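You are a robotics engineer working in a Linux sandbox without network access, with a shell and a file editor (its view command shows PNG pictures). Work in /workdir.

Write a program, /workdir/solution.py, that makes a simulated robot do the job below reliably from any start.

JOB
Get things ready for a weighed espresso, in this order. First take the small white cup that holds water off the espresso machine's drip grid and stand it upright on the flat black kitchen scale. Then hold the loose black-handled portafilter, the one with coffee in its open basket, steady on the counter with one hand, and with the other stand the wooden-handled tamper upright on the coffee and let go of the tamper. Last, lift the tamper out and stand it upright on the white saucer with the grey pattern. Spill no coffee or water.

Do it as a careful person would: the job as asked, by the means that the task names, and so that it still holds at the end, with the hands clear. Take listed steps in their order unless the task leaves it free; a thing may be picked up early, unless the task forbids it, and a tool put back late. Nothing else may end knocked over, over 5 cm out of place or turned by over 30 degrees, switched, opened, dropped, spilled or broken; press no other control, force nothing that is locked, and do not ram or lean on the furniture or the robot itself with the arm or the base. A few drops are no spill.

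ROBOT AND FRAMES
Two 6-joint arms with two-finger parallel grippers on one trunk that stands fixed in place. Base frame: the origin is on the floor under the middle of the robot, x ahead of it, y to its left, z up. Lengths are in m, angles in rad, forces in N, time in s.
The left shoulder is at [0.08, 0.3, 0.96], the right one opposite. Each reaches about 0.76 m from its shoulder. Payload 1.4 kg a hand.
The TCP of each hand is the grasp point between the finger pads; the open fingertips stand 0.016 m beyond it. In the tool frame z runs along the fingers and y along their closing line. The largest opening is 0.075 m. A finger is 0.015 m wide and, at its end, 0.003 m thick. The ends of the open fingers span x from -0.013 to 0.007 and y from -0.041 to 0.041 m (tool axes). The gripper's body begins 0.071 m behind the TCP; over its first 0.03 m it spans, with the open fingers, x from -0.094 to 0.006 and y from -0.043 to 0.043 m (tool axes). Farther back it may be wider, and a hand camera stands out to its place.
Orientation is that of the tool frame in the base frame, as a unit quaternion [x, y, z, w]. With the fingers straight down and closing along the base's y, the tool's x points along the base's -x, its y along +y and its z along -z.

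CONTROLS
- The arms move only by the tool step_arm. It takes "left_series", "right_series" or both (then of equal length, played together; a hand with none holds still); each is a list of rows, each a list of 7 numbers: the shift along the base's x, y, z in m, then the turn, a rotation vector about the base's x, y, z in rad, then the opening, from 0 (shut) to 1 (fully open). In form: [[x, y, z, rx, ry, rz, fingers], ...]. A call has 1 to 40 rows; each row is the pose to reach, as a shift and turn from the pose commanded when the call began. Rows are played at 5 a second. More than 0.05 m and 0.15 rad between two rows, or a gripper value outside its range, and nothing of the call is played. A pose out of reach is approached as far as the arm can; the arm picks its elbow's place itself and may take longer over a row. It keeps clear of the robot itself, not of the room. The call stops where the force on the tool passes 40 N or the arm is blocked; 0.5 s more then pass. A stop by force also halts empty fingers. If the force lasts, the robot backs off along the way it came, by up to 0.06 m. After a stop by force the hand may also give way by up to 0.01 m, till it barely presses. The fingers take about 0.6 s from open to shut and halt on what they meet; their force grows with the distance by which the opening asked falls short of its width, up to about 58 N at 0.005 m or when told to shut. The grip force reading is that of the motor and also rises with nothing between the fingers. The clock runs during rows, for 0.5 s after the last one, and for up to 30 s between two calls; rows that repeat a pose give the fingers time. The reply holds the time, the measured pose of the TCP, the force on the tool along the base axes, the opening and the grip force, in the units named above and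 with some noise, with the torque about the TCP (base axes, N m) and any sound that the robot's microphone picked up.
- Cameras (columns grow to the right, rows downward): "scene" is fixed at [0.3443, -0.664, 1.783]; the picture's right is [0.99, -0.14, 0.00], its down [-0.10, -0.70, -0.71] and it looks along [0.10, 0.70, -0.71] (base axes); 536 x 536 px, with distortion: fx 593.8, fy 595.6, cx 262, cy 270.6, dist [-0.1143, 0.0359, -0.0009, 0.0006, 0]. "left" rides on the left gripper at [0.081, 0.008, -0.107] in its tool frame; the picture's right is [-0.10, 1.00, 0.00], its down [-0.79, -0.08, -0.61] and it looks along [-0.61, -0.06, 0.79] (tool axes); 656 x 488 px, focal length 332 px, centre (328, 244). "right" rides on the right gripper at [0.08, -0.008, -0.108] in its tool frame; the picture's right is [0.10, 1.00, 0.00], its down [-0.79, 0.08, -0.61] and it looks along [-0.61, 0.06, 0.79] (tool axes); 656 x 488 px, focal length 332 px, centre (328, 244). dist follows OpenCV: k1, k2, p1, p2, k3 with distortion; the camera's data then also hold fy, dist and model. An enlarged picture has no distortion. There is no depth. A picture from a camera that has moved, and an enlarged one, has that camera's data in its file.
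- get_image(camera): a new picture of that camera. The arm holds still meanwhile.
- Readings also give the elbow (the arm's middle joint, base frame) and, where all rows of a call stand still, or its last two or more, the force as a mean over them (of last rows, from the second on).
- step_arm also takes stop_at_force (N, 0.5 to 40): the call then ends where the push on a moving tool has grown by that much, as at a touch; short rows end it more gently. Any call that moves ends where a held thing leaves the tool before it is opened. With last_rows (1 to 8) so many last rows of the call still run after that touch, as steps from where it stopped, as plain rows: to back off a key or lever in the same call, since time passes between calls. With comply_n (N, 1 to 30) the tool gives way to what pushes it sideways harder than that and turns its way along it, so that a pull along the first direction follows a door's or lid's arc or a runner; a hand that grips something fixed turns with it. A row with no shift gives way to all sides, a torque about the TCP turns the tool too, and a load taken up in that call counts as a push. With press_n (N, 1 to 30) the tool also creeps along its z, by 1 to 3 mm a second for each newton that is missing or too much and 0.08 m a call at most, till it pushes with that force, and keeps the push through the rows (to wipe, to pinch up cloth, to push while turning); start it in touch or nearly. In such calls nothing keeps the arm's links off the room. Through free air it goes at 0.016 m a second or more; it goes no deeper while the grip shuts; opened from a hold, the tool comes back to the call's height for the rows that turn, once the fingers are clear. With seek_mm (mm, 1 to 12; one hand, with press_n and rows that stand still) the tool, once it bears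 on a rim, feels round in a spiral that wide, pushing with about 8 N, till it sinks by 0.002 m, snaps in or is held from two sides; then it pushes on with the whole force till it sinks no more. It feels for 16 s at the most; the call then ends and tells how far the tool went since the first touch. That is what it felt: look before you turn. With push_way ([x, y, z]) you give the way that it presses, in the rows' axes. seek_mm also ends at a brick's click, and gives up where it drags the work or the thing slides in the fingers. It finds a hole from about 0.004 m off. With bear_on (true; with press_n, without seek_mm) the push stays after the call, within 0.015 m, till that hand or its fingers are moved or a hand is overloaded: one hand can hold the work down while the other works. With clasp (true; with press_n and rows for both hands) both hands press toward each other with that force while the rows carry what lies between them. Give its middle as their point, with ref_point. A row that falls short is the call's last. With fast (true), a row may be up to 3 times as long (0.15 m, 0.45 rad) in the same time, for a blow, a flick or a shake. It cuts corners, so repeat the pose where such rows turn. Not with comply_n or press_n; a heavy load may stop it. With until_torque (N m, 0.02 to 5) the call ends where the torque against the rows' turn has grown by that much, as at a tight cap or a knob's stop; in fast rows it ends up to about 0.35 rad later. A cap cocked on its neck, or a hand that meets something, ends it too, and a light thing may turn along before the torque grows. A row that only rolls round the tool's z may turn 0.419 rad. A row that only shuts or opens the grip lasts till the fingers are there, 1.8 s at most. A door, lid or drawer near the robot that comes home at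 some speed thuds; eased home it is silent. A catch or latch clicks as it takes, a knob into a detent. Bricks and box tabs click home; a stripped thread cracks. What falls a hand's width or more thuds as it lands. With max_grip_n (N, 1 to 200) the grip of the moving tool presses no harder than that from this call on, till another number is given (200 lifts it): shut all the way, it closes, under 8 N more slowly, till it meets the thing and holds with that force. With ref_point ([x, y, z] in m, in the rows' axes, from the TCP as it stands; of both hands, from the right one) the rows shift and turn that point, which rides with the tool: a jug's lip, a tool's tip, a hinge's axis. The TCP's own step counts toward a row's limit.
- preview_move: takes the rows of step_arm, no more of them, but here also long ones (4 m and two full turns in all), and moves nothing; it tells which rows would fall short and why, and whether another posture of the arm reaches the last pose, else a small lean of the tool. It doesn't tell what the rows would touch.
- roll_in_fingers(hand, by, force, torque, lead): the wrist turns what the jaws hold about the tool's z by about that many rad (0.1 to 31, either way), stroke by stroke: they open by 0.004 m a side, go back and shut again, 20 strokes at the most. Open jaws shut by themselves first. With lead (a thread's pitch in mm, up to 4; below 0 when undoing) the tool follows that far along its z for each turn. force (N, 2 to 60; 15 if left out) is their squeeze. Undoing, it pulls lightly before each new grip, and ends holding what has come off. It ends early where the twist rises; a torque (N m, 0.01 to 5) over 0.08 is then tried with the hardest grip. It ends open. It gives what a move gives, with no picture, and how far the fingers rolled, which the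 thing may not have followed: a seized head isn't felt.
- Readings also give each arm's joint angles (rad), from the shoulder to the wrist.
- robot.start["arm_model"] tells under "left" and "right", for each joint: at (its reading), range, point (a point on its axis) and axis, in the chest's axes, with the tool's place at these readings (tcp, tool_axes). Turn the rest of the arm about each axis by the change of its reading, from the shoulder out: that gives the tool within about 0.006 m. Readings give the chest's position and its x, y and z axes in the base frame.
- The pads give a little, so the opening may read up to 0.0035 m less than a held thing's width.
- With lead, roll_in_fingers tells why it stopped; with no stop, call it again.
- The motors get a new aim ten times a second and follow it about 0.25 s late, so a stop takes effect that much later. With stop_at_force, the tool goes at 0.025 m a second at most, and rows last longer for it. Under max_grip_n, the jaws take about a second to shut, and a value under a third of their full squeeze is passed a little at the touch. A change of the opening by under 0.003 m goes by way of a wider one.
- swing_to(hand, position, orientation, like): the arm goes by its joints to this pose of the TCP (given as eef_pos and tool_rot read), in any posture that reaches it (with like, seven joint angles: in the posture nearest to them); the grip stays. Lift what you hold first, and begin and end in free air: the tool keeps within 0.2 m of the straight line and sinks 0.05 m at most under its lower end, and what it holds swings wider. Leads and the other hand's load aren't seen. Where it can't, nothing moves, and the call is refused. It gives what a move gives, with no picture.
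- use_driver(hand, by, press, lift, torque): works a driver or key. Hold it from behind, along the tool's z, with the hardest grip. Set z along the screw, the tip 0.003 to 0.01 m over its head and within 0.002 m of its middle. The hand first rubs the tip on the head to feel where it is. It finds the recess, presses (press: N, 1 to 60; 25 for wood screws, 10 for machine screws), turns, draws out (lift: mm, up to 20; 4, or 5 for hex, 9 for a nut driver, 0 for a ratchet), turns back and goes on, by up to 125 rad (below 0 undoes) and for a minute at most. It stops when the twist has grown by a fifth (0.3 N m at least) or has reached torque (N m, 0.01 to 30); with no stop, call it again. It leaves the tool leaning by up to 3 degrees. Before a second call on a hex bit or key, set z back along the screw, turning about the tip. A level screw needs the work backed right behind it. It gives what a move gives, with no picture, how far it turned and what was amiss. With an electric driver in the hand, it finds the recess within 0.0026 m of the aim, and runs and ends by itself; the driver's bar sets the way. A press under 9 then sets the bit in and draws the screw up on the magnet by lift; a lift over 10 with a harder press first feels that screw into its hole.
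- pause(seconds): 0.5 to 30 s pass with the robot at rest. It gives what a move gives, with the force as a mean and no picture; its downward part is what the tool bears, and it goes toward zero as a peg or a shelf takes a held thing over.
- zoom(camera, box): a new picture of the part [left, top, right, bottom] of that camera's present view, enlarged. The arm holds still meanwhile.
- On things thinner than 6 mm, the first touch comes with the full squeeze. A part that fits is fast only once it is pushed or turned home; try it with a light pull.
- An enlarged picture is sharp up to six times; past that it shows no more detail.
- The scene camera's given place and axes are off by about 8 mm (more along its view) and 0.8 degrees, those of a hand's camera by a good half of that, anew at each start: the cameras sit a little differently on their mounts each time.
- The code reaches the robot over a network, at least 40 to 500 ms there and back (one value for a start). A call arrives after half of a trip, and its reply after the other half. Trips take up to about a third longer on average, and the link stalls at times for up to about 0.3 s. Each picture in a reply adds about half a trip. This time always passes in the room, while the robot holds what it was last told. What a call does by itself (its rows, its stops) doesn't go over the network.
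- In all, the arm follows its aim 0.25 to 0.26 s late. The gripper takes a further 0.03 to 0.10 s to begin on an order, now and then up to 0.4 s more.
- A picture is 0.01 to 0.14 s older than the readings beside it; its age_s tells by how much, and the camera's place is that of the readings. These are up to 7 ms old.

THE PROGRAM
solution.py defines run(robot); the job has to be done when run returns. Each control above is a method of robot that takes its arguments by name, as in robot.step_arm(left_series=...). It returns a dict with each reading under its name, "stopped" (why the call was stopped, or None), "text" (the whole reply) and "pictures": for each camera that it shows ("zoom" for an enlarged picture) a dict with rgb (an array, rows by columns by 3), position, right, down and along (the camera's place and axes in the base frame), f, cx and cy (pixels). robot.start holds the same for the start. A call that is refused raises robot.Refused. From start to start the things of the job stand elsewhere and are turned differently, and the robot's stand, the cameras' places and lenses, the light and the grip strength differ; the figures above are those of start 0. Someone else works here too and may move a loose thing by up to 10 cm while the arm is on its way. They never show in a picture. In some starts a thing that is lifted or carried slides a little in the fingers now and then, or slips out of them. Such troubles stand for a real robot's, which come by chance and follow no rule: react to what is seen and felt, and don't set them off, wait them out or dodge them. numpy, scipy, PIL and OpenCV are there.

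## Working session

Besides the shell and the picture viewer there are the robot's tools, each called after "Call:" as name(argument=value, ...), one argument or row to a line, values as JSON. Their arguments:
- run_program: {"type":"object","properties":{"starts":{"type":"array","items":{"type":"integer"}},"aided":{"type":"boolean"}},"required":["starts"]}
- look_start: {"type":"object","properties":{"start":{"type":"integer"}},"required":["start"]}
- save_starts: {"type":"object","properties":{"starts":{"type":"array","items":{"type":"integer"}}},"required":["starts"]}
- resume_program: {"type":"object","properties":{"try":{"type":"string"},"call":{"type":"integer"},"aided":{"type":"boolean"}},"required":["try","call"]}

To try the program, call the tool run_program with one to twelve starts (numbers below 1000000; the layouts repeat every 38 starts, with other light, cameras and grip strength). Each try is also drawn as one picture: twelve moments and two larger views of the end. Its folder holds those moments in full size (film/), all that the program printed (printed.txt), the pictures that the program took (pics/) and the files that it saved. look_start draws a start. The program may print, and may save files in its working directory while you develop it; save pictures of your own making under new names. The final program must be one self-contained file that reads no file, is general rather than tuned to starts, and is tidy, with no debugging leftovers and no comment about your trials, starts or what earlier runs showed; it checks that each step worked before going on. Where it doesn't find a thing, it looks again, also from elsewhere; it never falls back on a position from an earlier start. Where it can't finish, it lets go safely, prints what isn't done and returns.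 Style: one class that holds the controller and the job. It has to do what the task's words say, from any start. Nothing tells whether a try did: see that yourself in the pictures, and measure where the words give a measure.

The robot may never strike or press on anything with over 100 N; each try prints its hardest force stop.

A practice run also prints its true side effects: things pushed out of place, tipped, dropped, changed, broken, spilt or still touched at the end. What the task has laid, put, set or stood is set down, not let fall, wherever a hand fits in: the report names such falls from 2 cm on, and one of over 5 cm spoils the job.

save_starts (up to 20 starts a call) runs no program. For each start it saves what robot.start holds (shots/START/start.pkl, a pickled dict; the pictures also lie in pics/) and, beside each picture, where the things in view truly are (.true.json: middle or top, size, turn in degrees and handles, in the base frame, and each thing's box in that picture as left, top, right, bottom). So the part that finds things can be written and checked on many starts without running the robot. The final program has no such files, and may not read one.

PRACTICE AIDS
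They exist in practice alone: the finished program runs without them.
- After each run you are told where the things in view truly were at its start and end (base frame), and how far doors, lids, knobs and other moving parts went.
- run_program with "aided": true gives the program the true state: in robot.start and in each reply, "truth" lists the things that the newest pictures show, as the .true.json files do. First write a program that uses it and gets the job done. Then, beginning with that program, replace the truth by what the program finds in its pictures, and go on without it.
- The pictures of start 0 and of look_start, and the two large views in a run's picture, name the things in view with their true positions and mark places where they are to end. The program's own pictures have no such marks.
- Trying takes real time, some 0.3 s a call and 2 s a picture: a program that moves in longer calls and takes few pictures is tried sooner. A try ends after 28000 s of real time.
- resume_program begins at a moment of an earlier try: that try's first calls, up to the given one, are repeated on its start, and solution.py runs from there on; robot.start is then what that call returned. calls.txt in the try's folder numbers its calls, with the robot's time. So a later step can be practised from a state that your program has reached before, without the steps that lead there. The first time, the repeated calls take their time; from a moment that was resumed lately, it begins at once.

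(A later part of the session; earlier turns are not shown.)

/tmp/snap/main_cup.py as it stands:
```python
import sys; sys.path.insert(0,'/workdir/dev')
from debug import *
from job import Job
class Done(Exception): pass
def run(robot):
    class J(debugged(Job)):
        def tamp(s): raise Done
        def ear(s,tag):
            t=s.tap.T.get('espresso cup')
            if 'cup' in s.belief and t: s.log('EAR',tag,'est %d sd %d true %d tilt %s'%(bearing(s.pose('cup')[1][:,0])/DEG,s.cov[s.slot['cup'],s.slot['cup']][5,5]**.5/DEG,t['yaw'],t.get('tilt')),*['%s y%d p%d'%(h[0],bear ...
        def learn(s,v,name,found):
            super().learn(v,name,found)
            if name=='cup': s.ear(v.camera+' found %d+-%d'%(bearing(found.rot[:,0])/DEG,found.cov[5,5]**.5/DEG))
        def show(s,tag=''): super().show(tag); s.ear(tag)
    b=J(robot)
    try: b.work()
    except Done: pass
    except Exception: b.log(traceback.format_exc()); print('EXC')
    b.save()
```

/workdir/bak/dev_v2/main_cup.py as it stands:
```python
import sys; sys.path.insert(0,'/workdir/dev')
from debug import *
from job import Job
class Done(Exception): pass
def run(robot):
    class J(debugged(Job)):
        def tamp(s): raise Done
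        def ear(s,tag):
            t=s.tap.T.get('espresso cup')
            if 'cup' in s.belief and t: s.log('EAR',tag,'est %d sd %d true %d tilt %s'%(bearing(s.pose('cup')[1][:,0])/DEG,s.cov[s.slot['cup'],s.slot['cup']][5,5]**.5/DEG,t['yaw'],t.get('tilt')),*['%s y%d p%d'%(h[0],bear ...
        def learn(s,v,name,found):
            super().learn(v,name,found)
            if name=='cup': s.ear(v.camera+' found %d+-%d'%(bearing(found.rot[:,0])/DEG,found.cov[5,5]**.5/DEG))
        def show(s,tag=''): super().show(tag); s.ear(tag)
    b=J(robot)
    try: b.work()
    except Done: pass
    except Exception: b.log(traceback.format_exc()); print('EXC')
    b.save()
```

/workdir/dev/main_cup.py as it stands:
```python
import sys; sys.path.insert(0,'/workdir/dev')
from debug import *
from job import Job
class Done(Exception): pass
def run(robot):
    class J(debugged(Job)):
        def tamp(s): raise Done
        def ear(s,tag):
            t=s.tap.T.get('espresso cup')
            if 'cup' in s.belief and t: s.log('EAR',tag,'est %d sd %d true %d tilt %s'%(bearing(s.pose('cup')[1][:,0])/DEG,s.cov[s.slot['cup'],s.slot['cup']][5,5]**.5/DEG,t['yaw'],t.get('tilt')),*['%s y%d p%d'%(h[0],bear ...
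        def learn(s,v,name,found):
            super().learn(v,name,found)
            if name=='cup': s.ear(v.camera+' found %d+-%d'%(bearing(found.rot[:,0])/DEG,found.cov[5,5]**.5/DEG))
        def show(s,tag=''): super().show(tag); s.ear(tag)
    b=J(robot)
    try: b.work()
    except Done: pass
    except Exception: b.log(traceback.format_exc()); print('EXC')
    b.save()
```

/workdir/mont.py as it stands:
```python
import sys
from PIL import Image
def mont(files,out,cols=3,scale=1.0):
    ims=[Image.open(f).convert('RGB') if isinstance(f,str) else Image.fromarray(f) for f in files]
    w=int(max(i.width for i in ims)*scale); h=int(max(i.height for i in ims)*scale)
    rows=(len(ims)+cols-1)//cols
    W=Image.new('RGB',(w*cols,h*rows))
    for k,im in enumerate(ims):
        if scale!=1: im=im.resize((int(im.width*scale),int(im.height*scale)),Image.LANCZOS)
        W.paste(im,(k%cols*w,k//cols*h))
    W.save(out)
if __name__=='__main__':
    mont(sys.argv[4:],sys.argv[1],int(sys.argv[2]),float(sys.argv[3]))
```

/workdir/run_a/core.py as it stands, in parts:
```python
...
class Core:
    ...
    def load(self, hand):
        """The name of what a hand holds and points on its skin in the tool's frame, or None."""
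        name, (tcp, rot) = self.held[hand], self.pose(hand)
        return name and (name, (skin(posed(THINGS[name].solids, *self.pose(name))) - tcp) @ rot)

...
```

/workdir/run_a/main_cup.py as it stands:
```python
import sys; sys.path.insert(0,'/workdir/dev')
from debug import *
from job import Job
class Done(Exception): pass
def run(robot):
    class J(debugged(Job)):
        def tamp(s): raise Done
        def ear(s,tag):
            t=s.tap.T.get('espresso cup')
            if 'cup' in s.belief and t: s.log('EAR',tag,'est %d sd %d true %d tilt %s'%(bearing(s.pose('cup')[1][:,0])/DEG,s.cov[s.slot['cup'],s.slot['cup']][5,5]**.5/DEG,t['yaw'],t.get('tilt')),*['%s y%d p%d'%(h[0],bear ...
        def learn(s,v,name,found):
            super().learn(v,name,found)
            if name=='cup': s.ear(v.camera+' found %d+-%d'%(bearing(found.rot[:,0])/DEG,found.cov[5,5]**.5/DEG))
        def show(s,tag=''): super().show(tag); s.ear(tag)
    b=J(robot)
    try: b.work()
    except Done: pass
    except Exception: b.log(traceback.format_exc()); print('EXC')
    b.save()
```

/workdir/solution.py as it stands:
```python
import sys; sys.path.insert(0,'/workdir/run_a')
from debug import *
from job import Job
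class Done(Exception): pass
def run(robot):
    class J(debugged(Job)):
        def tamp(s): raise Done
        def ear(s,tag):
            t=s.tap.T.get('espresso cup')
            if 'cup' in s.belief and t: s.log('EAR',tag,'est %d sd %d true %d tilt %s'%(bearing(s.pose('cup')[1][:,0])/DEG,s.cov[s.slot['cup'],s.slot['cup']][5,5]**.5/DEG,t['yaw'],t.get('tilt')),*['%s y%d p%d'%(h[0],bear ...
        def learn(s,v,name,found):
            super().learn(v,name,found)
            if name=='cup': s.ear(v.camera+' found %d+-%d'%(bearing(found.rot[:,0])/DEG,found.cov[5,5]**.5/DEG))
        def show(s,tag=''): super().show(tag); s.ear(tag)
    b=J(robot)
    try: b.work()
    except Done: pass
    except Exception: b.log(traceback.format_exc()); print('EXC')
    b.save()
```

Call:
run_program(
  starts=[316,318,306,308,310,321,327,147,150],
  aided=true,
)

```text
start 316: the program ran to its end; ended at 24 s after 10 calls; force stops 0; side effects: none; picture: runs/040_start316/film.png
truly, at the start (base frame, m): espresso cup middle [0.772, -0.063, 1.032], turned -98.0 degrees; kitchen scale pan top [0.478, -0.02, 0.923], turned -90.0 degrees; portafilter middle [0.523, -0.335, 0.938], turned 0.0 degrees; tamper middle [0.504, -0.157, 0.948], turned -8.0 degrees; left portafilter top [0.523, -0.264, 0.955], turned 0.0 degrees; saucer middle [0.384, -0.507, 0.913], turned 125.0 degrees; tea towel middle [0.425, 0.561, 0.908], its own corners [[0.339, 0.449, 0.906], [0.346, 0.448, 0.908], [0.344, 0.457, 0.909], [0.342, 0.458, 0.911]], 26% lying open; top barista drawers barista drawer middle [0.55, 0.38, 0.779], slid to 0.0 (shut 0.0, open 0.475); kitchen scale middle [0.46, -0.02, 0.914], turned -90.0 degrees; kitchen scale tare button middle [0.374, -0.075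, 0.924], slid to -0.0 (shut 0.0, open 0.002)
truly, at the end (base frame, m): espresso cup middle [0.772, -0.063, 1.032], turned -98.0 degrees; kitchen scale pan top [0.478, -0.02, 0.923], turned -90.0 degrees; portafilter middle [0.523, -0.335, 0.938], turned 0.0 degrees; tamper middle [0.504, -0.157, 0.948], turned -8.0 degrees; left portafilter top [0.523, -0.264, 0.955], turned 0.0 degrees; saucer middle [0.384, -0.507, 0.913], turned 125.0 degrees; kitchen scale tare button middle [0.374, -0.075, 0.924], slid to -0.0 (shut 0.0, open 0.002); tea towel middle [0.425, 0.561, 0.908], its own corners [[0.339, 0.449, 0.906], [0.346, 0.448, 0.908], [0.344, 0.457, 0.909], [0.342, 0.458, 0.911]], 26% lying open; kitchen scale middle [0.46, -0.02, 0.914], turned -90.0 degrees; portafilter middle [0.714, -0.218, 1.123], turned -100.0 degrees; dry rag middle [0.668, -0.169, 0.917], its own corners [[0.611, -0.11, 0.908], [0.607, -0.12, 0.914], [0.591, -0.131, 0.915], [0.612, -0.111, 0.924]], 29% lying open
truly, parts that move: top barista drawers barista drawer slides from 0 (shut) to 475 (open) mm: 0 at the start, 0 to 0 on the way, 0 at the end; kitchen scale tare button slides from 0 (shut) to 2 (open) mm: -0 at the start, -0 to -0 on the way, -0 at the end
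EXC

start 318: the program ran to its end; ended at 8 s after 5 calls; force stops 0; side effects: none; picture: runs/040_start318/film.png
truly, at the start (base frame, m): espresso cup middle [0.772, 0.237, 1.032], turned -98.0 degrees; kitchen scale pan top [0.478, 0.28, 0.923], turned -90.0 degrees; portafilter middle [0.565, -0.021, 0.938], turned 93.0 degrees; tamper middle [0.353, 0.107, 0.948], turned -54.0 degrees; left portafilter top [0.494, -0.024, 0.955], turned 93.0 degrees; saucer middle [0.534, -0.227, 0.913], turned -36.0 degrees; kitchen scale tare button middle [0.374, 0.225, 0.924], slid to -0.0 (shut 0.0, open 0.002); kitchen scale middle [0.46, 0.28, 0.914], turned -90.0 degrees; steel milk jug middle [0.598, -0.43, 0.96], turned -95.0 degrees; dosing cup middle [0.6, -0.58, 0.935], turned -90.0 degrees; dry rag middle [0.668, 0.131, 0.917], its own corners [[0.611, 0.19, 0.908], [0.607, 0.18, 0.914], [0.591, 0.169, 0.915], [0.612, 0.189, 0.924]], 29% lying open
truly, at the end (base frame, m): espresso cup middle [0.772, 0.237, 1.032], turned -98.0 degrees; kitchen scale pan top [0.478, 0.28, 0.923], turned -90.0 degrees; portafilter middle [0.565, -0.021, 0.938], turned 93.0 degrees; tamper middle [0.353, 0.107, 0.948], turned -54.0 degrees; left portafilter top [0.494, -0.024, 0.955], turned 93.0 degrees; saucer middle [0.534, -0.227, 0.913], turned -36.0 degrees; kitchen scale tare button middle [0.374, 0.225, 0.924], slid to -0.0 (shut 0.0, open 0.002); kitchen scale middle [0.46, 0.28, 0.914], turned -90.0 degrees; steel milk jug middle [0.598, -0.43, 0.96], turned -95.0 degrees
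truly, parts that move: kitchen scale tare button slides from 0 (shut) to 2 (open) mm: -0 at the start, -0 to -0 on the way, -0 at the end
EXC

start 306: the program ran to its end; ended at 10 s after 5 calls; force stops 0; side effects: none; picture: runs/040_start306/film.png
truly, at the start (base frame, m): espresso cup middle [0.772, 0.337, 1.032], turned -98.0 degrees; kitchen scale pan top [0.478, 0.38, 0.923], turned -90.0 degrees; portafilter middle [0.514, 0.067, 0.938], turned 3.0 degrees; tamper middle [0.398, 0.234, 0.948], turned -61.0 degrees; left portafilter top [0.511, 0.138, 0.955], turned 3.0 degrees; saucer middle [0.448, -0.158, 0.913], turned 23.0 degrees; kitchen scale tare button middle [0.374, 0.325, 0.924], slid to -0.0 (shut 0.0, open 0.002); kitchen scale middle [0.46, 0.38, 0.914], turned -90.0 degrees; dry rag middle [0.668, 0.231, 0.917], its own corners [[0.611, 0.29, 0.908], [0.607, 0.28, 0.914], [0.591, 0.269, 0.915], [0.612, 0.289, 0.924]], 29% lying open; steel milk jug middle [0.598, -0.33, 0.96], turned -95.0 degrees; grinder brush middle [0.585, -0.64, 0.914], turned -87.0 degrees; portafilter middle [0.714, 0.182, 1.123], turned -100.0 degrees
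truly, at the end (base frame, m): espresso cup middle [0.772, 0.337, 1.032], turned -98.0 degrees; kitchen scale pan top [0.478, 0.38, 0.923], turned -90.0 degrees; portafilter middle [0.514, 0.067, 0.938], turned 3.0 degrees; tamper middle [0.398, 0.234, 0.948], turned -61.0 degrees; left portafilter top [0.511, 0.138, 0.955], turned 3.0 degrees; saucer middle [0.448, -0.158, 0.913], turned 23.0 degrees; kitchen scale tare button middle [0.374, 0.325, 0.924], slid to -0.0 (shut 0.0, open 0.002); kitchen scale middle [0.46, 0.38, 0.914], turned -90.0 degrees; steel milk jug middle [0.598, -0.33, 0.96], turned -95.0 degrees; dosing cup middle [0.6, -0.48, 0.935], turned -90.0 degrees; dry rag middle [0.668, 0.231, 0.917], its own corners [[0.611, 0.29, 0.908], [0.607, 0.28, 0.914], [0.591, 0.269, 0.915], [0.612, 0.289, 0.924]], 29% lying open; portafilter middle [0.714, 0.182, 1.123], turned -100.0 degrees
truly, parts that move: kitchen scale tare button slides from 0 (shut) to 2 (open) mm: -0 at the start, -0 to -0 on the way, -0 at the end
EXC

start 308: the program ran to its end; ended at 30 s after 15 calls; force stops 0; side effects: none; picture: runs/040_start308/film.png
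truly, at the start (base frame, m): espresso cup middle [0.772, 0.137, 1.032], turned -98.0 degrees; kitchen scale pan top [0.478, 0.18, 0.923], turned -90.0 degrees; portafilter middle [0.41, -0.1, 0.938], turned -90.0 degrees; tamper middle [0.437, 0.005, 0.948], turned 10.0 degrees; left portafilter top [0.481, -0.1, 0.955], turned -90.0 degrees; saucer middle [0.369, -0.224, 0.913], turned -4.0 degrees; kitchen scale tare button middle [0.374, 0.125, 0.924], slid to -0.0 (shut 0.0, open 0.002); kitchen scale middle [0.46, 0.18, 0.914], turned -90.0 degrees; steel milk jug middle [0.598, -0.53, 0.96], turned -95.0 degrees
truly, at the end (base frame, m): espresso cup middle [0.772, 0.137, 1.032], turned -98.0 degrees; kitchen scale pan top [0.478, 0.18, 0.923], turned -90.0 degrees; portafilter middle [0.41, -0.1, 0.938], turned -90.0 degrees; tamper middle [0.437, 0.005, 0.948], turned 10.0 degrees; left portafilter top [0.481, -0.1, 0.955], turned -90.0 degrees; saucer middle [0.369, -0.224, 0.913], turned -4.0 degrees; kitchen scale tare button middle [0.374, 0.125, 0.924], slid to -0.0 (shut 0.0, open 0.002); kitchen scale middle [0.46, 0.18, 0.914], turned -90.0 degrees
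truly, parts that move: kitchen scale tare button slides from 0 (shut) to 2 (open) mm: -0 at the start, -0 to -0 on the way, -0 at the end
EXC

start 310: the program ran to its end; ended at 8 s after 5 calls; force stops 0; side effects: none; picture: runs/040_start310/film.png
truly, at the start (base frame, m): espresso cup middle [0.772, 0.137, 1.032], turned -98.0 degrees; kitchen scale pan top [0.478, 0.18, 0.923], turned -90.0 degrees; portafilter middle [0.489, -0.114, 0.938], turned 92.0 degrees; tamper middle [0.539, -0.013, 0.948], turned -14.0 degrees; left portafilter top [0.418, -0.116, 0.955], turned 92.0 degrees; saucer middle [0.508, -0.272, 0.913], turned -76.0 degrees; kitchen scale tare button middle [0.374, 0.125, 0.924], slid to -0.0 (shut 0.0, open 0.002); kitchen scale middle [0.46, 0.18, 0.914], turned -90.0 degrees; steel milk jug middle [0.598, -0.53, 0.96], turned -95.0 degrees; dosing cup middle [0.6, -0.68, 0.935], turned -90.0 degrees; top barista drawers barista drawer middle [0.55, 0.58, 0.779], slid to 0.0 (shut 0.0, open 0.475)
truly, at the end (base frame, m): espresso cup middle [0.772, 0.137, 1.032], turned -98.0 degrees; kitchen scale pan top [0.478, 0.18, 0.923], turned -90.0 degrees; portafilter middle [0.489, -0.114, 0.938], turned 92.0 degrees; tamper middle [0.539, -0.013, 0.948], turned -14.0 degrees; left portafilter top [0.418, -0.116, 0.955], turned 92.0 degrees; saucer middle [0.508, -0.272, 0.913], turned -76.0 degrees; kitchen scale tare button middle [0.374, 0.125, 0.924], slid to -0.0 (shut 0.0, open 0.002); kitchen scale middle [0.46, 0.18, 0.914], turned -90.0 degrees; steel milk jug middle [0.598, -0.53, 0.96], turned -95.0 degrees
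truly, parts that move: kitchen scale tare button slides from 0 (shut) to 2 (open) mm: -0 at the start, -0 to -0 on the way, -0 at the end; top barista drawers barista drawer slides from 0 (shut) to 475 (open) mm: 0 at the start, 0 to 0 on the way, 0 at the end
EXC

start 321: the program ran to its end; ended at 7 s after 5 calls; force stops 0; side effects: none; picture: runs/040_start321/film.png
truly, at the start (base frame, m): espresso cup middle [0.772, -0.363, 1.032], turned -98.0 degrees; kitchen scale pan top [0.478, -0.32, 0.923], turned -90.0 degrees; portafilter middle [0.44, -0.676, 0.938], turned 86.0 degrees; tamper middle [0.339, -0.506, 0.948], turned 97.0 degrees; left portafilter top [0.369, -0.671, 0.955], turned 86.0 degrees; saucer middle [0.443, -0.865, 0.913], turned 79.0 degrees; tea towel middle [0.425, 0.261, 0.908], its own corners [[0.339, 0.149, 0.906], [0.346, 0.148, 0.908], [0.344, 0.157, 0.909], [0.342, 0.158, 0.911]], 26% lying open; kitchen scale tare button middle [0.374, -0.375, 0.924], slid to -0.0 (shut 0.0, open 0.002); kitchen scale middle [0.46, -0.32, 0.914], turned -90.0 degrees; top barista drawers barista drawer middle [0.55, 0.08, 0.779], slid to 0.0 (shut 0.0, open 0.475); wooden tray middle [0.7, 0.23, 0.925], turned 0.0 degrees; dry rag middle [0.668, -0.469, 0.917], its own corners [[0.611, -0.41, 0.908], [0.607, -0.42, 0.914], [0.591, -0.431, 0.915], [0.612, -0.411, 0.924]], 29% lying open
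truly, at the end (base frame, m): espresso cup middle [0.772, -0.363, 1.032], turned -98.0 degrees; kitchen scale pan top [0.478, -0.32, 0.923], turned -90.0 degrees; portafilter middle [0.44, -0.676, 0.938], turned 86.0 degrees; tamper middle [0.339, -0.506, 0.948], turned 97.0 degrees; left portafilter top [0.369, -0.671, 0.955], turned 86.0 degrees; saucer middle [0.443, -0.865, 0.913], turned 79.0 degrees; kitchen scale tare button middle [0.374, -0.375, 0.924], slid to -0.0 (shut 0.0, open 0.002); tea towel middle [0.425, 0.261, 0.908], its own corners [[0.339, 0.149, 0.906], [0.346, 0.148, 0.908], [0.344, 0.157, 0.909], [0.342, 0.158, 0.911]], 26% lying open; kitchen scale middle [0.46, -0.32, 0.914], turned -90.0 degrees
truly, parts that move: kitchen scale tare button slides from 0 (shut) to 2 (open) mm: -0 at the start, -0 to -0 on the way, -0 at the end; top barista drawers barista drawer slides from 0 (shut) to 475 (open) mm: 0 at the start, 0 to 0 on the way, 0 at the end
EXC

start 327: the program ran to its end; ended at 9 s after 5 calls; force stops 0; side effects: none; picture: runs/040_start327/film.png
truly, at the start (base frame, m): espresso cup middle [0.772, 0.337, 1.032], turned -98.0 degrees; kitchen scale pan top [0.478, 0.38, 0.923], turned -90.0 degrees; portafilter middle [0.563, 0.013, 0.938], turned 94.0 degrees; tamper middle [0.488, 0.177, 0.948], turned 88.0 degrees; left portafilter top [0.492, 0.008, 0.955], turned 94.0 degrees; saucer middle [0.438, -0.178, 0.913], turned 18.0 degrees; kitchen scale tare button middle [0.374, 0.325, 0.924], slid to -0.0 (shut 0.0, open 0.002); kitchen scale middle [0.46, 0.38, 0.914], turned -90.0 degrees; dosing cup middle [0.6, -0.48, 0.935], turned -90.0 degrees; dry rag middle [0.668, 0.231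, 0.917], its own corners [[0.611, 0.29, 0.908], [0.607, 0.28, 0.914], [0.591, 0.269, 0.915], [0.612, 0.289, 0.924]], 29% lying open; paper cup middle [0.37, -0.82, 0.961], turned -90.0 degrees; steel milk jug middle [0.598, -0.33, 0.96], turned -95.0 degrees; grinder brush middle [0.585, -0.64, 0.914], turned -87.0 degrees; portafilter middle [0.714, 0.182, 1.123], turned -100.0 degrees
truly, at the end (base frame, m): espresso cup middle [0.772, 0.337, 1.032], turned -98.0 degrees; kitchen scale pan top [0.478, 0.38, 0.923], turned -90.0 degrees; portafilter middle [0.563, 0.013, 0.938], turned 94.0 degrees; tamper middle [0.488, 0.177, 0.948], turned 88.0 degrees; left portafilter top [0.492, 0.008, 0.955], turned 94.0 degrees; saucer middle [0.438, -0.178, 0.913], turned 18.0 degrees; kitchen scale tare button middle [0.374, 0.325, 0.924], slid to -0.0 (shut 0.0, open 0.002); kitchen scale middle [0.46, 0.38, 0.914], turned -90.0 degrees; steel milk jug middle [0.598, -0.33, 0.96], turned -95.0 degrees; dosing cup middle [0.6, -0.48, 0.935], turned -90.0 degrees; dry rag middle [0.668, 0.231, 0.917], its own corners [[0.611, 0.29, 0.908], [0.607, 0.28, 0.914], [0.591, 0.269, 0.915], [0.612, 0.289, 0.924]], 29% lying open; portafilter middle [0.714, 0.182, 1.123], turned -100.0 degrees
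truly, parts that move: kitchen scale tare button slides from 0 (shut) to 2 (open) mm: -0 at the start, -0 to -0 on the way, -0 at the end
EXC

start 147: the program ran to its end; ended at 9 s after 5 calls; force stops 0; side effects: none; picture: runs/040_start147/film.png
truly, at the start (base frame, m): espresso cup middle [0.822, 0.187, 1.032], turned -98.0 degrees; kitchen scale pan top [0.528, 0.23, 0.923], turned -90.0 degrees; portafilter middle [0.61, -0.08, 0.938], turned 103.0 degrees; tamper middle [0.444, 0.081, 0.948], turned -132.0 degrees; left portafilter top [0.541, -0.096, 0.955], turned 103.0 degrees; saucer middle [0.528, -0.241, 0.913], turned 98.0 degrees; kitchen scale tare button middle [0.424, 0.175, 0.924], slid to -0.0 (shut 0.0, open 0.002); kitchen scale middle [0.51, 0.23, 0.914], turned -90.0 degrees; steel milk jug middle [0.648, -0.48, 0.96], turned -95.0 degrees; cleaning cupboard door middle [0.402, -0.475, 0.511], turned to 0.0 degrees (shut 0.0, open 108.0)
truly, at the end (base frame, m): espresso cup middle [0.822, 0.187, 1.032], turned -98.0 degrees; kitchen scale pan top [0.528, 0.23, 0.923], turned -90.0 degrees; portafilter middle [0.61, -0.08, 0.938], turned 103.0 degrees; tamper middle [0.444, 0.081, 0.948], turned -132.0 degrees; left portafilter top [0.541, -0.096, 0.955], turned 103.0 degrees; saucer middle [0.528, -0.241, 0.913], turned 98.0 degrees; kitchen scale tare button middle [0.424, 0.175, 0.924], slid to -0.0 (shut 0.0, open 0.002); kitchen scale middle [0.51, 0.23, 0.914], turned -90.0 degrees; steel milk jug middle [0.648, -0.48, 0.96], turned -95.0 degrees
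truly, parts that move: kitchen scale tare button slides from 0 (shut) to 2 (open) mm: -0 at the start, -0 to -0 on the way, -0 at the end; cleaning cupboard door turns from 0 (shut) to 108 (open) degrees: 0 at the start, 0 to 0 on the way, 0 at the end
EXC

start 150: the program ran to its end; ended at 8 s after 5 calls; force stops 0; side effects: none; picture: runs/040_start150/film.png
truly, at the start (base frame, m): espresso cup middle [0.772, -0.163, 1.032], turned -98.0 degrees; kitchen scale pan top [0.478, -0.12, 0.923], turned -90.0 degrees; portafilter middle [0.55, -0.398, 0.938], turned 80.0 degrees; tamper middle [0.37, -0.283, 0.948], turned -19.0 degrees; left portafilter top [0.48, -0.386, 0.955], turned 80.0 degrees; saucer middle [0.525, -0.556, 0.913], turned -110.0 degrees; tea towel middle [0.425, 0.461, 0.908], its own corners [[0.339, 0.349, 0.906], [0.346, 0.348, 0.908], [0.344, 0.357, 0.909], [0.342, 0.358, 0.911]], 26% lying open; kitchen scale tare button middle [0.374, -0.175, 0.924], slid to -0.0 (shut 0.0, open 0.002); top barista drawers barista drawer middle [0.55, 0.28, 0.779], slid to 0.0 (shut 0.0, open 0.475); kitchen scale middle [0.46, -0.12, 0.914], turned -90.0 degrees; wooden tray middle [0.7, 0.43, 0.925], turned 0.0 degrees
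truly, at the end (base frame, m): espresso cup middle [0.772, -0.163, 1.032], turned -98.0 degrees; kitchen scale pan top [0.478, -0.12, 0.923], turned -90.0 degrees; portafilter middle [0.55, -0.398, 0.938], turned 80.0 degrees; tamper middle [0.37, -0.283, 0.948], turned -19.0 degrees; left portafilter top [0.48, -0.386, 0.955], turned 80.0 degrees; saucer middle [0.525, -0.556, 0.913], turned -110.0 degrees; kitchen scale tare button middle [0.374, -0.175, 0.924], slid to -0.0 (shut 0.0, open 0.002); tea towel middle [0.425, 0.461, 0.908], its own corners [[0.339, 0.349, 0.906], [0.346, 0.348, 0.908], [0.344, 0.357, 0.909], [0.342, 0.358, 0.911]], 26% lying open; kitchen scale middle [0.46, -0.12, 0.914], turned -90.0 degrees; portafilter middle [0.714, -0.318, 1.123], turned -100.0 degrees; dry rag middle [0.668, -0.269, 0.917], its own corners [[0.611, -0.21, 0.908], [0.607, -0.22, 0.914], [0.591, -0.231, 0.915], [0.612, -0.211, 0.924]], 29% lying open
truly, parts that move: kitchen scale tare button slides from 0 (shut) to 2 (open) mm: -0 at the start, -0 to -0 on the way, -0 at the end; top barista drawers barista drawer slides from 0 (shut) to 475 (open) mm: 0 at the start, 0 to 0 on the way, 0 at the end
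EXC
```

```bash
cd /workdir; tail -22 runs/040_start318/log.txt | cut -c1-200; grep -n "def ear" dev/*.py
```

```text
  [[-0.3214 -0.943   0.0861]
   [-0.9109  0.3327  0.2441]
   [-0.2588  0.     -0.9659]]]] est -105 sd 1 true -98 tilt 0 l y0 p61 r y0 p59
Traceback (most recent call last):
  File "solution.py", line 16, in run
    try: b.work()
         ~~~~~~^^
  File "/workdir/run_a/job.py", line 737, in work
    steps[0][1]()
    ~~~~~~~~~~~^^
  File "/workdir/run_a/job.py", line 541, in relocate
    self.inspect(name)
    ~~~~~~~~~~~~^^^^^^
  File "/workdir/run_a/job.py", line 339, in inspect
    if norm(place - shoulder(hand)) > .7 and self.grips_now(hand, name)[2].max() < ENOUGH / 2:
                                             ~~~~~~~~~~~~~~^^^^^^^^^^^^
  File "/workdir/run_a/job.py", line 86, in grips_now
    ear = abs(self.ear(rots)) / DEG
          ~~~^^^^^^^^^^^^^^^^
TypeError: bad operand type for abs(): 'NoneType'

real 32 s, calls 5
dev/job.py:76:    def ear(self, rots):
dev/main_cup.py:8:        def ear(s,tag):
```

```bash
cd /workdir; sed -i 's/def ear(s,tag)/def log_ear(s,tag)/; s/s\.ear(/s.log_ear(/g' dev/main_cup.py; cp dev/*.py run_a/; sed 's#/workdir/dev#/workdir/run_a#' dev/main_cup.py > solution.py; grep -n ear solution.py | cut -c1-90
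```

```text
8:        def log_ear(s,tag):
10:            if 'cup' in s.belief and t: s.log('EAR',tag,'est %d sd %d true %d tilt %s'%
11:        def learn(s,v,name,found):
12:            super().learn(v,name,found)
13:            if name=='cup': s.log_ear(v.camera+' found %d+-%d'%(bearing(found.rot[:,0])
14:        def show(s,tag=''): super().show(tag); s.log_ear(tag)
```

Call:
run_program(
  starts=[316,318],
  aided=true,
)

```text
start 316: the program ran to its end; ended at 198 s after 64 calls; force stops 0; side effects: none; picture: runs/041_start316/film.png
truly, at the start (base frame, m): espresso cup middle [0.772, -0.063, 1.032], turned -98.0 degrees; kitchen scale pan top [0.478, -0.02, 0.923], turned -90.0 degrees; portafilter middle [0.523, -0.335, 0.938], turned 0.0 degrees; tamper middle [0.504, -0.157, 0.948], turned -8.0 degrees; left portafilter top [0.523, -0.264, 0.955], turned 0.0 degrees; saucer middle [0.384, -0.507, 0.913], turned 125.0 degrees; tea towel middle [0.425, 0.561, 0.908], its own corners [[0.339, 0.449, 0.906], [0.346, 0.448, 0.908], [0.344, 0.457, 0.909], [0.342, 0.458, 0.911]], 26% lying open; top barista drawers barista drawer middle [0.55, 0.38, 0.779], slid to 0.0 (shut 0.0, open 0.475); kitchen scale middle [0.46, -0.02, 0.914], turned -90.0 degrees; kitchen scale tare button middle [0.374, -0.075, 0.924], slid to -0.0 (shut 0.0, open 0.002)
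truly, at the end (base frame, m): espresso cup middle [0.477, -0.031, 0.95], turned -104.0 degrees; kitchen scale pan top [0.478, -0.02, 0.923], turned -90.0 degrees; portafilter middle [0.523, -0.335, 0.938], turned 0.0 degrees; tamper middle [0.504, -0.157, 0.948], turned -8.0 degrees; left portafilter top [0.523, -0.264, 0.955], turned 0.0 degrees; saucer middle [0.384, -0.507, 0.913], turned 125.0 degrees; kitchen scale middle [0.46, -0.02, 0.914], turned -90.0 degrees; kitchen scale tare button middle [0.374, -0.075, 0.924], slid to -0.0 (shut 0.0, open 0.002); dry rag middle [0.668, -0.169, 0.917], its own corners [[0.611, -0.11, 0.908], [0.607, -0.12, 0.914], [0.591, -0.131, 0.915], [0.612, -0.111, 0.924]], 29% lying open; drip grid middle [0.767, -0.071, 1.015], turned -90.0 degrees; portafilter middle [0.714, -0.218, 1.123], turned -100.0 degrees; hot water spout middle [0.805, -0.065, 1.138], turned to 0.0 degrees (shut -24.0, open 24.0); left brew lever middle [0.747, 0.11, 1.312], turned to -28.0 degrees (shut -28.0, open 28.0)
truly, parts that move: top barista drawers barista drawer slides from 0 (shut) to 475 (open) mm: 0 at the start, 0 to 0 on the way, 0 at the end; kitchen scale tare button slides from 0 (shut) to 2 (open) mm: -0 at the start, -0 to -0 on the way, -0 at the end; hot water spout turns from -24 (shut) to 24 (open) degrees: 0 at the start, 0 to 0 on the way, 0 at the end; right brew lever turns from -28 (shut) to 28 (open) degrees: -28 at the start, -28 to -28 on the way, -28 at the end; left brew lever turns from -28 (shut) to 28 (open) degrees: -28 at the start, -28 to -28 on the way, -28 at the end; left temperature up key slides from 0 (shut) to 1 (open) mm: -0 at the start, -0 to -0 on the way, -0 at the end; left group heater switch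 turns from 20 (shut) to -20 (open) degrees: -20 at the start, -20 to -20 on the way, -20 at the end; left temperature down key slides from 0 (shut) to 1 (open) mm: -0 at the start, -0 to -0 on the way, -0 at the end

start 318: the program ran to its end; ended at 164 s after 58 calls; force stops 0; side effects: none; picture: runs/041_start318/film.png
truly, at the start (base frame, m): espresso cup middle [0.772, 0.237, 1.032], turned -98.0 degrees; kitchen scale pan top [0.478, 0.28, 0.923], turned -90.0 degrees; portafilter middle [0.565, -0.021, 0.938], turned 93.0 degrees; tamper middle [0.353, 0.107, 0.948], turned -54.0 degrees; left portafilter top [0.494, -0.024, 0.955], turned 93.0 degrees; saucer middle [0.534, -0.227, 0.913], turned -36.0 degrees; kitchen scale tare button middle [0.374, 0.225, 0.924], slid to -0.0 (shut 0.0, open 0.002); kitchen scale middle [0.46, 0.28, 0.914], turned -90.0 degrees; steel milk jug middle [0.598, -0.43, 0.96], turned -95.0 degrees; dosing cup middle [0.6, -0.58, 0.935], turned -90.0 degrees; dry rag middle [0.668, 0.131, 0.917], its own corners [[0.611, 0.19, 0.908], [0.607, 0.18, 0.914], [0.591, 0.169, 0.915], [0.612, 0.189, 0.924]], 29% lying open
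truly, at the end (base frame, m): espresso cup middle [0.49, 0.271, 0.95], turned -37.0 degrees; kitchen scale pan top [0.478, 0.28, 0.923], turned -90.0 degrees; portafilter middle [0.565, -0.021, 0.938], turned 93.0 degrees; tamper middle [0.353, 0.107, 0.948], turned -54.0 degrees; left portafilter top [0.494, -0.024, 0.955], turned 93.0 degrees; saucer middle [0.534, -0.227, 0.913], turned -36.0 degrees; kitchen scale middle [0.46, 0.28, 0.914], turned -90.0 degrees; kitchen scale tare button middle [0.374, 0.225, 0.924], slid to -0.0 (shut 0.0, open 0.002); dry rag middle [0.668, 0.131, 0.917], its own corners [[0.611, 0.19, 0.908], [0.607, 0.18, 0.914], [0.591, 0.169, 0.915], [0.612, 0.189, 0.924]], 29% lying open; drip grid middle [0.767, 0.229, 1.015], turned -90.0 degrees; steel milk jug middle [0.598, -0.43, 0.96], turned -95.0 degrees; portafilter middle [0.714, 0.082, 1.123], turned -100.0 degrees; hot water spout middle [0.805, 0.235, 1.138], turned to 0.0 degrees (shut -24.0, open 24.0); dosing cup middle [0.6, -0.58, 0.935], turned -90.0 degrees; hot water switch middle [0.875, 0.239, 1.05], turned to 20.0 degrees (shut 20.0, open -20.0)
truly, parts that move: kitchen scale tare button slides from 0 (shut) to 2 (open) mm: -0 at the start, -0 to -0 on the way, -0 at the end; hot water spout turns from -24 (shut) to 24 (open) degrees: 0 at the start, 0 to 0 on the way, 0 at the end; hot water switch turns from 20 (shut) to -20 (open) degrees: 20 at the start, 20 to 20 on the way, 20 at the end; left brew lever turns from -28 (shut) to 28 (open) degrees: -28 at the start, -28 to -28 on the way, -28 at the end; right brew lever turns from -28 (shut) to 28 (open) degrees: -28 at the start, -28 to -28 on the way, -28 at the end; boiler down key slides from 0 (shut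) to 1 (open) mm: -0 at the start, -0 to -0 on the way, -0 at the end; boiler up key slides from 0 (shut) to 1 (open) mm: -0 at the start, -0 to -0 on the way, -0 at the end; left temperature up key slides from 0 (shut) to 1 (open) mm: -0 at the start, -0 to -0 on the way, -0 at the end
```

```bash
cd /workdir; for s in 316 318; do echo == $s; grep -E "^EAR|^take|^plan|orient ear|TROUBLE" runs/041_start$s/log.txt | cut -c1-110 | sed 's/np.int64//g' | tail -n +4; done
```

```text
== 316
take cup right ((4), (3)) 0.0087
EAR right found -95+-4 est -98 sd 2 true -98 tilt 0 l y27 p60 r y4 p-2
orient ear 11.7 11.7 4
take cup right ((4), (4)) 0.0166
EAR right found -96+-3 est -98 sd 2 true -98 tilt 0 l y27 p59 r y4 p0
EAR right found -95+-2 est -97 sd 1 true -98 tilt 0 l y27 p60 r y3 p0
EAR taken est -61 sd 6 true -64 tilt 0 l y27 p60 r y4 p0
EAR lifted est -61 sd 6 true -65 tilt 1 l y27 p60 r y4 p0
EAR right found -73+-2 est -72 sd 2 true -72 tilt 1 l y27 p60 r y-3 p1
EAR right found -60+-2 est -60 sd 2 true -60 tilt 4 l y27 p59 r y8 p4
EAR down 0.0085 of 0.0148 est -61 sd 2 true -61 tilt 4 l y27 p59 r y8 p5
EAR right found -56+-3 est -60 sd 2 true -61 tilt 0 l y27 p59 r y8 p4
EAR stood est -60 sd 2 true -61 tilt 0 l y27 p59 r y8 p4
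plan cup left None 0.0190 pitch 32
take cup left ((5), (17)) 0.0233
EAR left found -60+-12 est -60 sd 2 true -61 tilt 0 l y-24 p32 r y-29 p60
orient ear 5.9 7.0 80
take cup left ((5), (17)) 0.0233
EAR left found -63+-42 est -61 sd 2 true -61 tilt 0 l y-23 p32 r y-29 p60
EAR left found -63+-46 est -61 sd 2 true -61 tilt 0 l y-25 p32 r y-29 p60
EAR left found -59+-29 est -61 sd 2 true -61 tilt 0 l y-24 p32 r y-29 p60
EAR taken est -61 sd 3 true -61 tilt 0 l y-24 p32 r y-29 p60
EAR left found -60+-34 est -61 sd 3 true -61 tilt 0 l y-24 p32 r y-29 p60
EAR lifted est -61 sd 3 true -61 tilt 0 l y-24 p32 r y-29 p60
EAR left found -102+-35 est -104 sd 3 true -104 tilt 1 l y-68 p30 r y-29 p60
EAR left found -104+-36 est -104 sd 4 true -104 tilt 1 l y-67 p30 r y-29 p60
EAR left found -104+-35 est -104 sd 4 true -104 tilt 1 l y-67 p31 r y-29 p60
EAR down 0.0110 of 0.0142 est -104 sd 4 true -104 tilt 1 l y-67 p31 r y-29 p60
EAR left found -108+-32 est -105 sd 5 true -104 tilt 0 l y-68 p31 r y-29 p60
EAR stood est -105 sd 5 true -104 tilt 0 l y-68 p31 r y-29 p60
== 318
plan cup left [0.3905 0.45   0.905 ] 0.0149 pitch 10
take cup left ((4), (8)) 0.0183
EAR left found -105+-3 est -109 sd 1 true -98 tilt 0 l y-19 p10 r y-28 p59
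orient ear 11.5 11.5 12
take cup left ((4), (8)) 0.0184
EAR left found -105+-2 est -108 sd 1 true -98 tilt 0 l y-19 p10 r y-28 p59
EAR left found -105+-2 est -108 sd 1 true -98 tilt 0 l y-19 p9 r y-28 p59
EAR left found -88+-1 est -88 sd 1 true -87 tilt 0 l y-19 p9 r y-28 p59
EAR taken est -88 sd 3 true -82 tilt 1 l y-19 p9 r y-28 p59
EAR lifted est -88 sd 3 true -82 tilt 1 l y-19 p10 r y-28 p59
EAR left found -77+-2 est -78 sd 2 true -74 tilt 0 l y-11 p9 r y-28 p59
EAR left found -57+-2 est -58 sd 2 true -54 tilt 0 l y8 p10 r y-28 p59
EAR left found -70+-2 est -71 sd 1 true -68 tilt 1 l y-5 p10 r y-28 p59
EAR left found -73+-22 est -72 sd 1 true -68 tilt 1 l y-5 p10 r y-28 p59
EAR down 0.0106 of 0.0134 est -72 sd 2 true -69 tilt 1 l y-6 p10 r y-28 p59
EAR down 0.0003 of 0.0080 est -73 sd 2 true -69 tilt 2 l y-6 p9 r y-28 p59
EAR left found -69+-1 est -70 sd 1 true -69 tilt 0 l y-6 p8 r y-28 p59
EAR stood est -70 sd 1 true -69 tilt 0 l y-6 p8 r y-28 p59
plan cup left None 0.0190 pitch 37
take cup left ((1), (19)) 0.0233
EAR left found -70+-3 est -70 sd 1 true -69 tilt 0 l y-36 p38 r y-28 p59
orient ear 2.1 3.7 228
take cup left ((1), (19)) 0.0233
EAR left found -69+-29 est -70 sd 1 true -69 tilt 0 l y-35 p37 r y-28 p59
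EAR left found -70+-47 est -70 sd 1 true -69 tilt 0 l y-35 p37 r y-28 p59
EAR left found -67+-26 est -70 sd 1 true -69 tilt 0 l y-35 p37 r y-28 p59
EAR taken est -70 sd 3 true -69 tilt 0 l y-35 p37 r y-28 p59
EAR left found -72+-28 est -70 sd 3 true -70 tilt 0 l y-35 p37 r y-28 p59
EAR lifted est -70 sd 3 true -70 tilt 0 l y-35 p37 r y-28 p59
EAR left found -40+-28 est -38 sd 3 true -37 tilt 1 l y-3 p36 r y-28 p59
EAR left found -39+-28 est -38 sd 3 true -37 tilt 1 l y-3 p36 r y-28 p59
EAR left found -38+-28 est -38 sd 3 true -37 tilt 1 l y-3 p37 r y-28 p59
EAR down 0.0105 of 0.0139 est -38 sd 3 true -37 tilt 1 l y-3 p36 r y-28 p59
EAR left found -38+-35 est -38 sd 4 true -37 tilt 0 l y-3 p36 r y-28 p59
EAR stood est -38 sd 4 true -37 tilt 0 l y-3 p36 r y-28 p59
```

```bash
cd /workdir; python build.py solution.py; cp solution.py bak/solution_v3.py; for s in 322 326; do cat runs/038_start$s/printed.txt; wc -l runs/038_start$s/calls.txt; grep -n "seek" runs/038_start$s/calls.txt | cut -c1-200; done; sed -n 1,12p runs/038_start322/calls.txt | cut -c1-200; ls runs/038_start322/pics | wc -l; ls runs/038_start322/pics | head -20
```

```text
1744 lines, 1 long
Trouble with standing the tamper on the coffee: the tamper does not go into the basket.
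Trouble with putting the portafilter back: the right arm was stopped in row 14 (right hand): the held thing left the tool; the commanded pose is now the measured one.
292 runs/038_start322/calls.txt
Trouble with standing the tamper on the coffee: the tamper does not go into the basket.
274 runs/038_start326/calls.txt
1 4.8 s step_arm
2 8.3 s step_arm
3 8.5 s get_image
4 8.8 s get_image
5 9.7 s get_image
6 41.7 s step_arm
7 47.0 s step_arm
8 47.2 s get_image
9 48.2 s get_image
10 53.0 s step_arm
11 53.2 s get_image
12 56.0 s step_arm
248
000_left.json
000_left.png
000_right.json
000_right.png
000_scene.json
000_scene.png
004_scene.json
004_scene.png
005_left.json
005_left.png
006_right.json
006_right.png
011_left.json
011_left.png
012_left.json
012_left.png
015_left.json
015_left.png
017_left.json
017_left.png
```

```bash
cd /workdir; cat > /tmp/pl.py <<'E'
import sys,json,glob,os
d=sys.argv[1]
for f in sorted(glob.glob(d+'/pics/*.json')):
    j=json.load(open(f)); p=j['position']
    print(os.path.basename(f)[:-5].replace('_left','l').replace('_right','r').replace('_scene','S')+('' if 'scene' in f else '(%d,%d,%d)'%tuple(100*x for x in p)),end=' ')
E
python /tmp/pl.py runs/038_start322; echo; echo; python /tmp/pl.py runs/038_start326
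```

```text
000l(22,30,114) 000r(15,-46,114) 000S 004S 005l(18,30,118) 006r(18,-30,118) 011l(55,27,101) 012l(55,27,101) 015l(59,26,99) 017l(62,26,99) 021l(65,26,98) 023l(65,25,97) 028l(64,26,98) 031l(46,35,98) 034l(28,41,94) 036l(26,46,88) 039l(27,46,88) 044l(21,47,87) 046l(21,32,102) 049l(24,34,97) 051l(26,35,95) 053l(28,37,94) 056l(28,36,94) 060l(26,35,95) 062l(27,35,100) 065l(35,41,98) 066l(35,41,98) 068l(43,39,98) 070l(42,39,96) 076l(40,44,98) 082r(43,-13,106) 084r(44,-12,105) 086r(44,-10,103) 088r(45,-8,100) 094r(45,-8,101) 099r(43,-1,100) 101r(46,0,101) 104r(46,0,101) 108r(42,0,104) 112r(59,-27,103) 114r(59,-28,103) 117r(59,-26,101) 119r(59,-24,99) 122l(20,23,107) 125l(23,22,102) 127l(25,21,100) 129l(27,20,98) 132l(27,20,101) 135l(45,15,105) 136l(45,15,105) 138l(43,7,105) 140l(44,6,105) 142l(44,6,104) 144l(44,6,104) 146l(44,6,104) 147l(44,6,104) 151l(44,6,105) 155l(44,6,104) 158l(44,6,104) 159l(44,6,104) 160l(44,6,104) 162l(44,6,104) 165l(44,6,105) 170l(44,6,105) 172l(44,6,104) 173l(44,6,104) 174l(44,6,104) 175l(44,6,104) 178l(44,6,105) 183l(44,6,105) 185l(44,6,104) 186l(44,6,104) 187l(44,6,104) 188l(44,6,104) 192l(44,6,105) 195l(33,8,100) 197l(33,8,99) 202l(29,11,102) 209S 210l(19,31,118) 211r(18,-30,118) 214r(58,-27,105) 216r(58,-27,105) 219r(58,-26,103) 221r(58,-25,101) 224l(27,13,107) 226l(29,11,102) 228l(31,10,100) 230l(33,9,98) 234l(33,9,101) 236l(36,8,105) 237l(36,8,105) 239l(43,7,105) 241l(44,7,104) 243l(44,7,104) 247l(44,6,104) 251l(41,10,107) 253l(50,17,109) 255l(50,14,104) 257l(50,12,102) 262l(51,9,101) 265l(51,9,105) 272l(37,0,99) 273l(37,0,99) 275l(35,-7,99) 277l(35,-7,98) 282l(32,-4,98) 287r(45,1,103) 289r(45,1,104) 291r(47,0,101) 293r(48,0,99) 297r(48,0,99) 303r(38,2,108) 306S 307l(19,31,119) 308r(18,-30,118) 311r(40,1,106) 313r(41,1,104) 315r(42,0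,102) 317r(44,0,99) 320r(44,0,100) 323r(44,-6,101) 327r(44,-6,100) 332r(42,-7,104) 

000l(22,30,114) 000r(15,-46,114) 000S 004S 005l(18,30,118) 006r(18,-30,118) 011l(56,20,103) 012l(56,20,103) 015l(59,20,100) 017l(63,19,100) 020l(65,19,99) 023l(65,19,98) 027l(64,19,99) 030l(47,27,98) 033l(29,37,94) 035l(27,41,89) 038l(28,41,88) 043l(23,43,88) 045l(22,49,102) 048l(25,47,98) 050l(27,45,97) 053l(29,44,95) 055l(29,44,94) 059l(27,45,96) 062l(34,31,97) 063l(34,31,97) 065l(42,30,98) 068l(42,30,96) 075l(40,34,98) 079r(39,-15,108) 082r(39,-15,109) 084r(39,-15,106) 086r(40,-14,104) 091r(40,-14,105) 094r(39,-5,104) 096r(39,-6,104) 102r(37,-6,109) 104r(41,-21,113) 106r(42,-20,111) 109r(42,-18,109) 111r(42,-16,107) 115l(27,16,109) 117l(30,15,104) 119l(32,14,101) 123l(33,13,99) 126l(33,13,103) 128l(40,12,106) 129l(40,12,106) 132l(37,5,106) 134l(38,4,105) 136l(37,4,105) 140l(37,3,106) 143l(37,3,105) 149l(37,4,105) 153l(37,4,105) 156l(37,4,104) 160l(37,3,105) 163l(37,3,104) 168l(37,4,104) 170l(37,4,104) 174l(38,3,104) 178l(37,4,104) 182l(37,4,105) 185l(38,4,104) 191l(23,-8,100) 193l(23,-8,99) 197l(19,-6,101) 203S 204l(18,31,118) 205r(18,-31,118) 208r(42,-21,113) 210r(42,-19,111) 212r(42,-17,109) 216r(42,-16,107) 219l(17,-5,109) 221l(20,-6,103) 223l(21,-6,102) 225l(23,-7,99) 229l(23,-7,103) 231l(29,6,106) 232l(29,6,106) 234l(37,5,106) 236l(37,4,105) 239l(38,3,105) 243l(36,7,108) 245l(34,10,116) 247l(35,7,110) 249l(36,6,107) 251l(37,4,106) 255l(37,4,109) 260l(26,10,102) 262l(26,9,101) 267l(23,12,104) 270r(22,-15,112) 272r(24,-13,105) 274r(25,-11,103) 276r(27,-10,101) 280r(27,-10,104) 282r(24,-22,103) 284r(28,-30,104) 285r(28,-30,104) 287r(31,-37,104) 289r(32,-37,102) 293r(29,-36,105) 296r(35,-4,113) 298r(37,-5,106) 300r(38,-5,104) 302r(39,-6,101) 306r(40,-5,102) 308r(41,-14,102) 311r(41,-14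,102) 316r(39,-15,105) 
```

```bash
cd /workdir/runs/038_start322/pics; python /workdir/mont.py /tmp/a.png 3 0.75 135_left.png 140_left.png 147_left.png 151_left.png 155_left.png 192_left.png 243_left.png 247_left.png 251_left.png; cd ../../038_start326/pics;  python /workdir/mont.py /tmp/b.png 3 0.75 128_left.png 136_left.png 140_left.png 143_left.png 149_left.png 185_left.png 236_left.png 239_left.png 243_left.png
```

```text
(no output)
```

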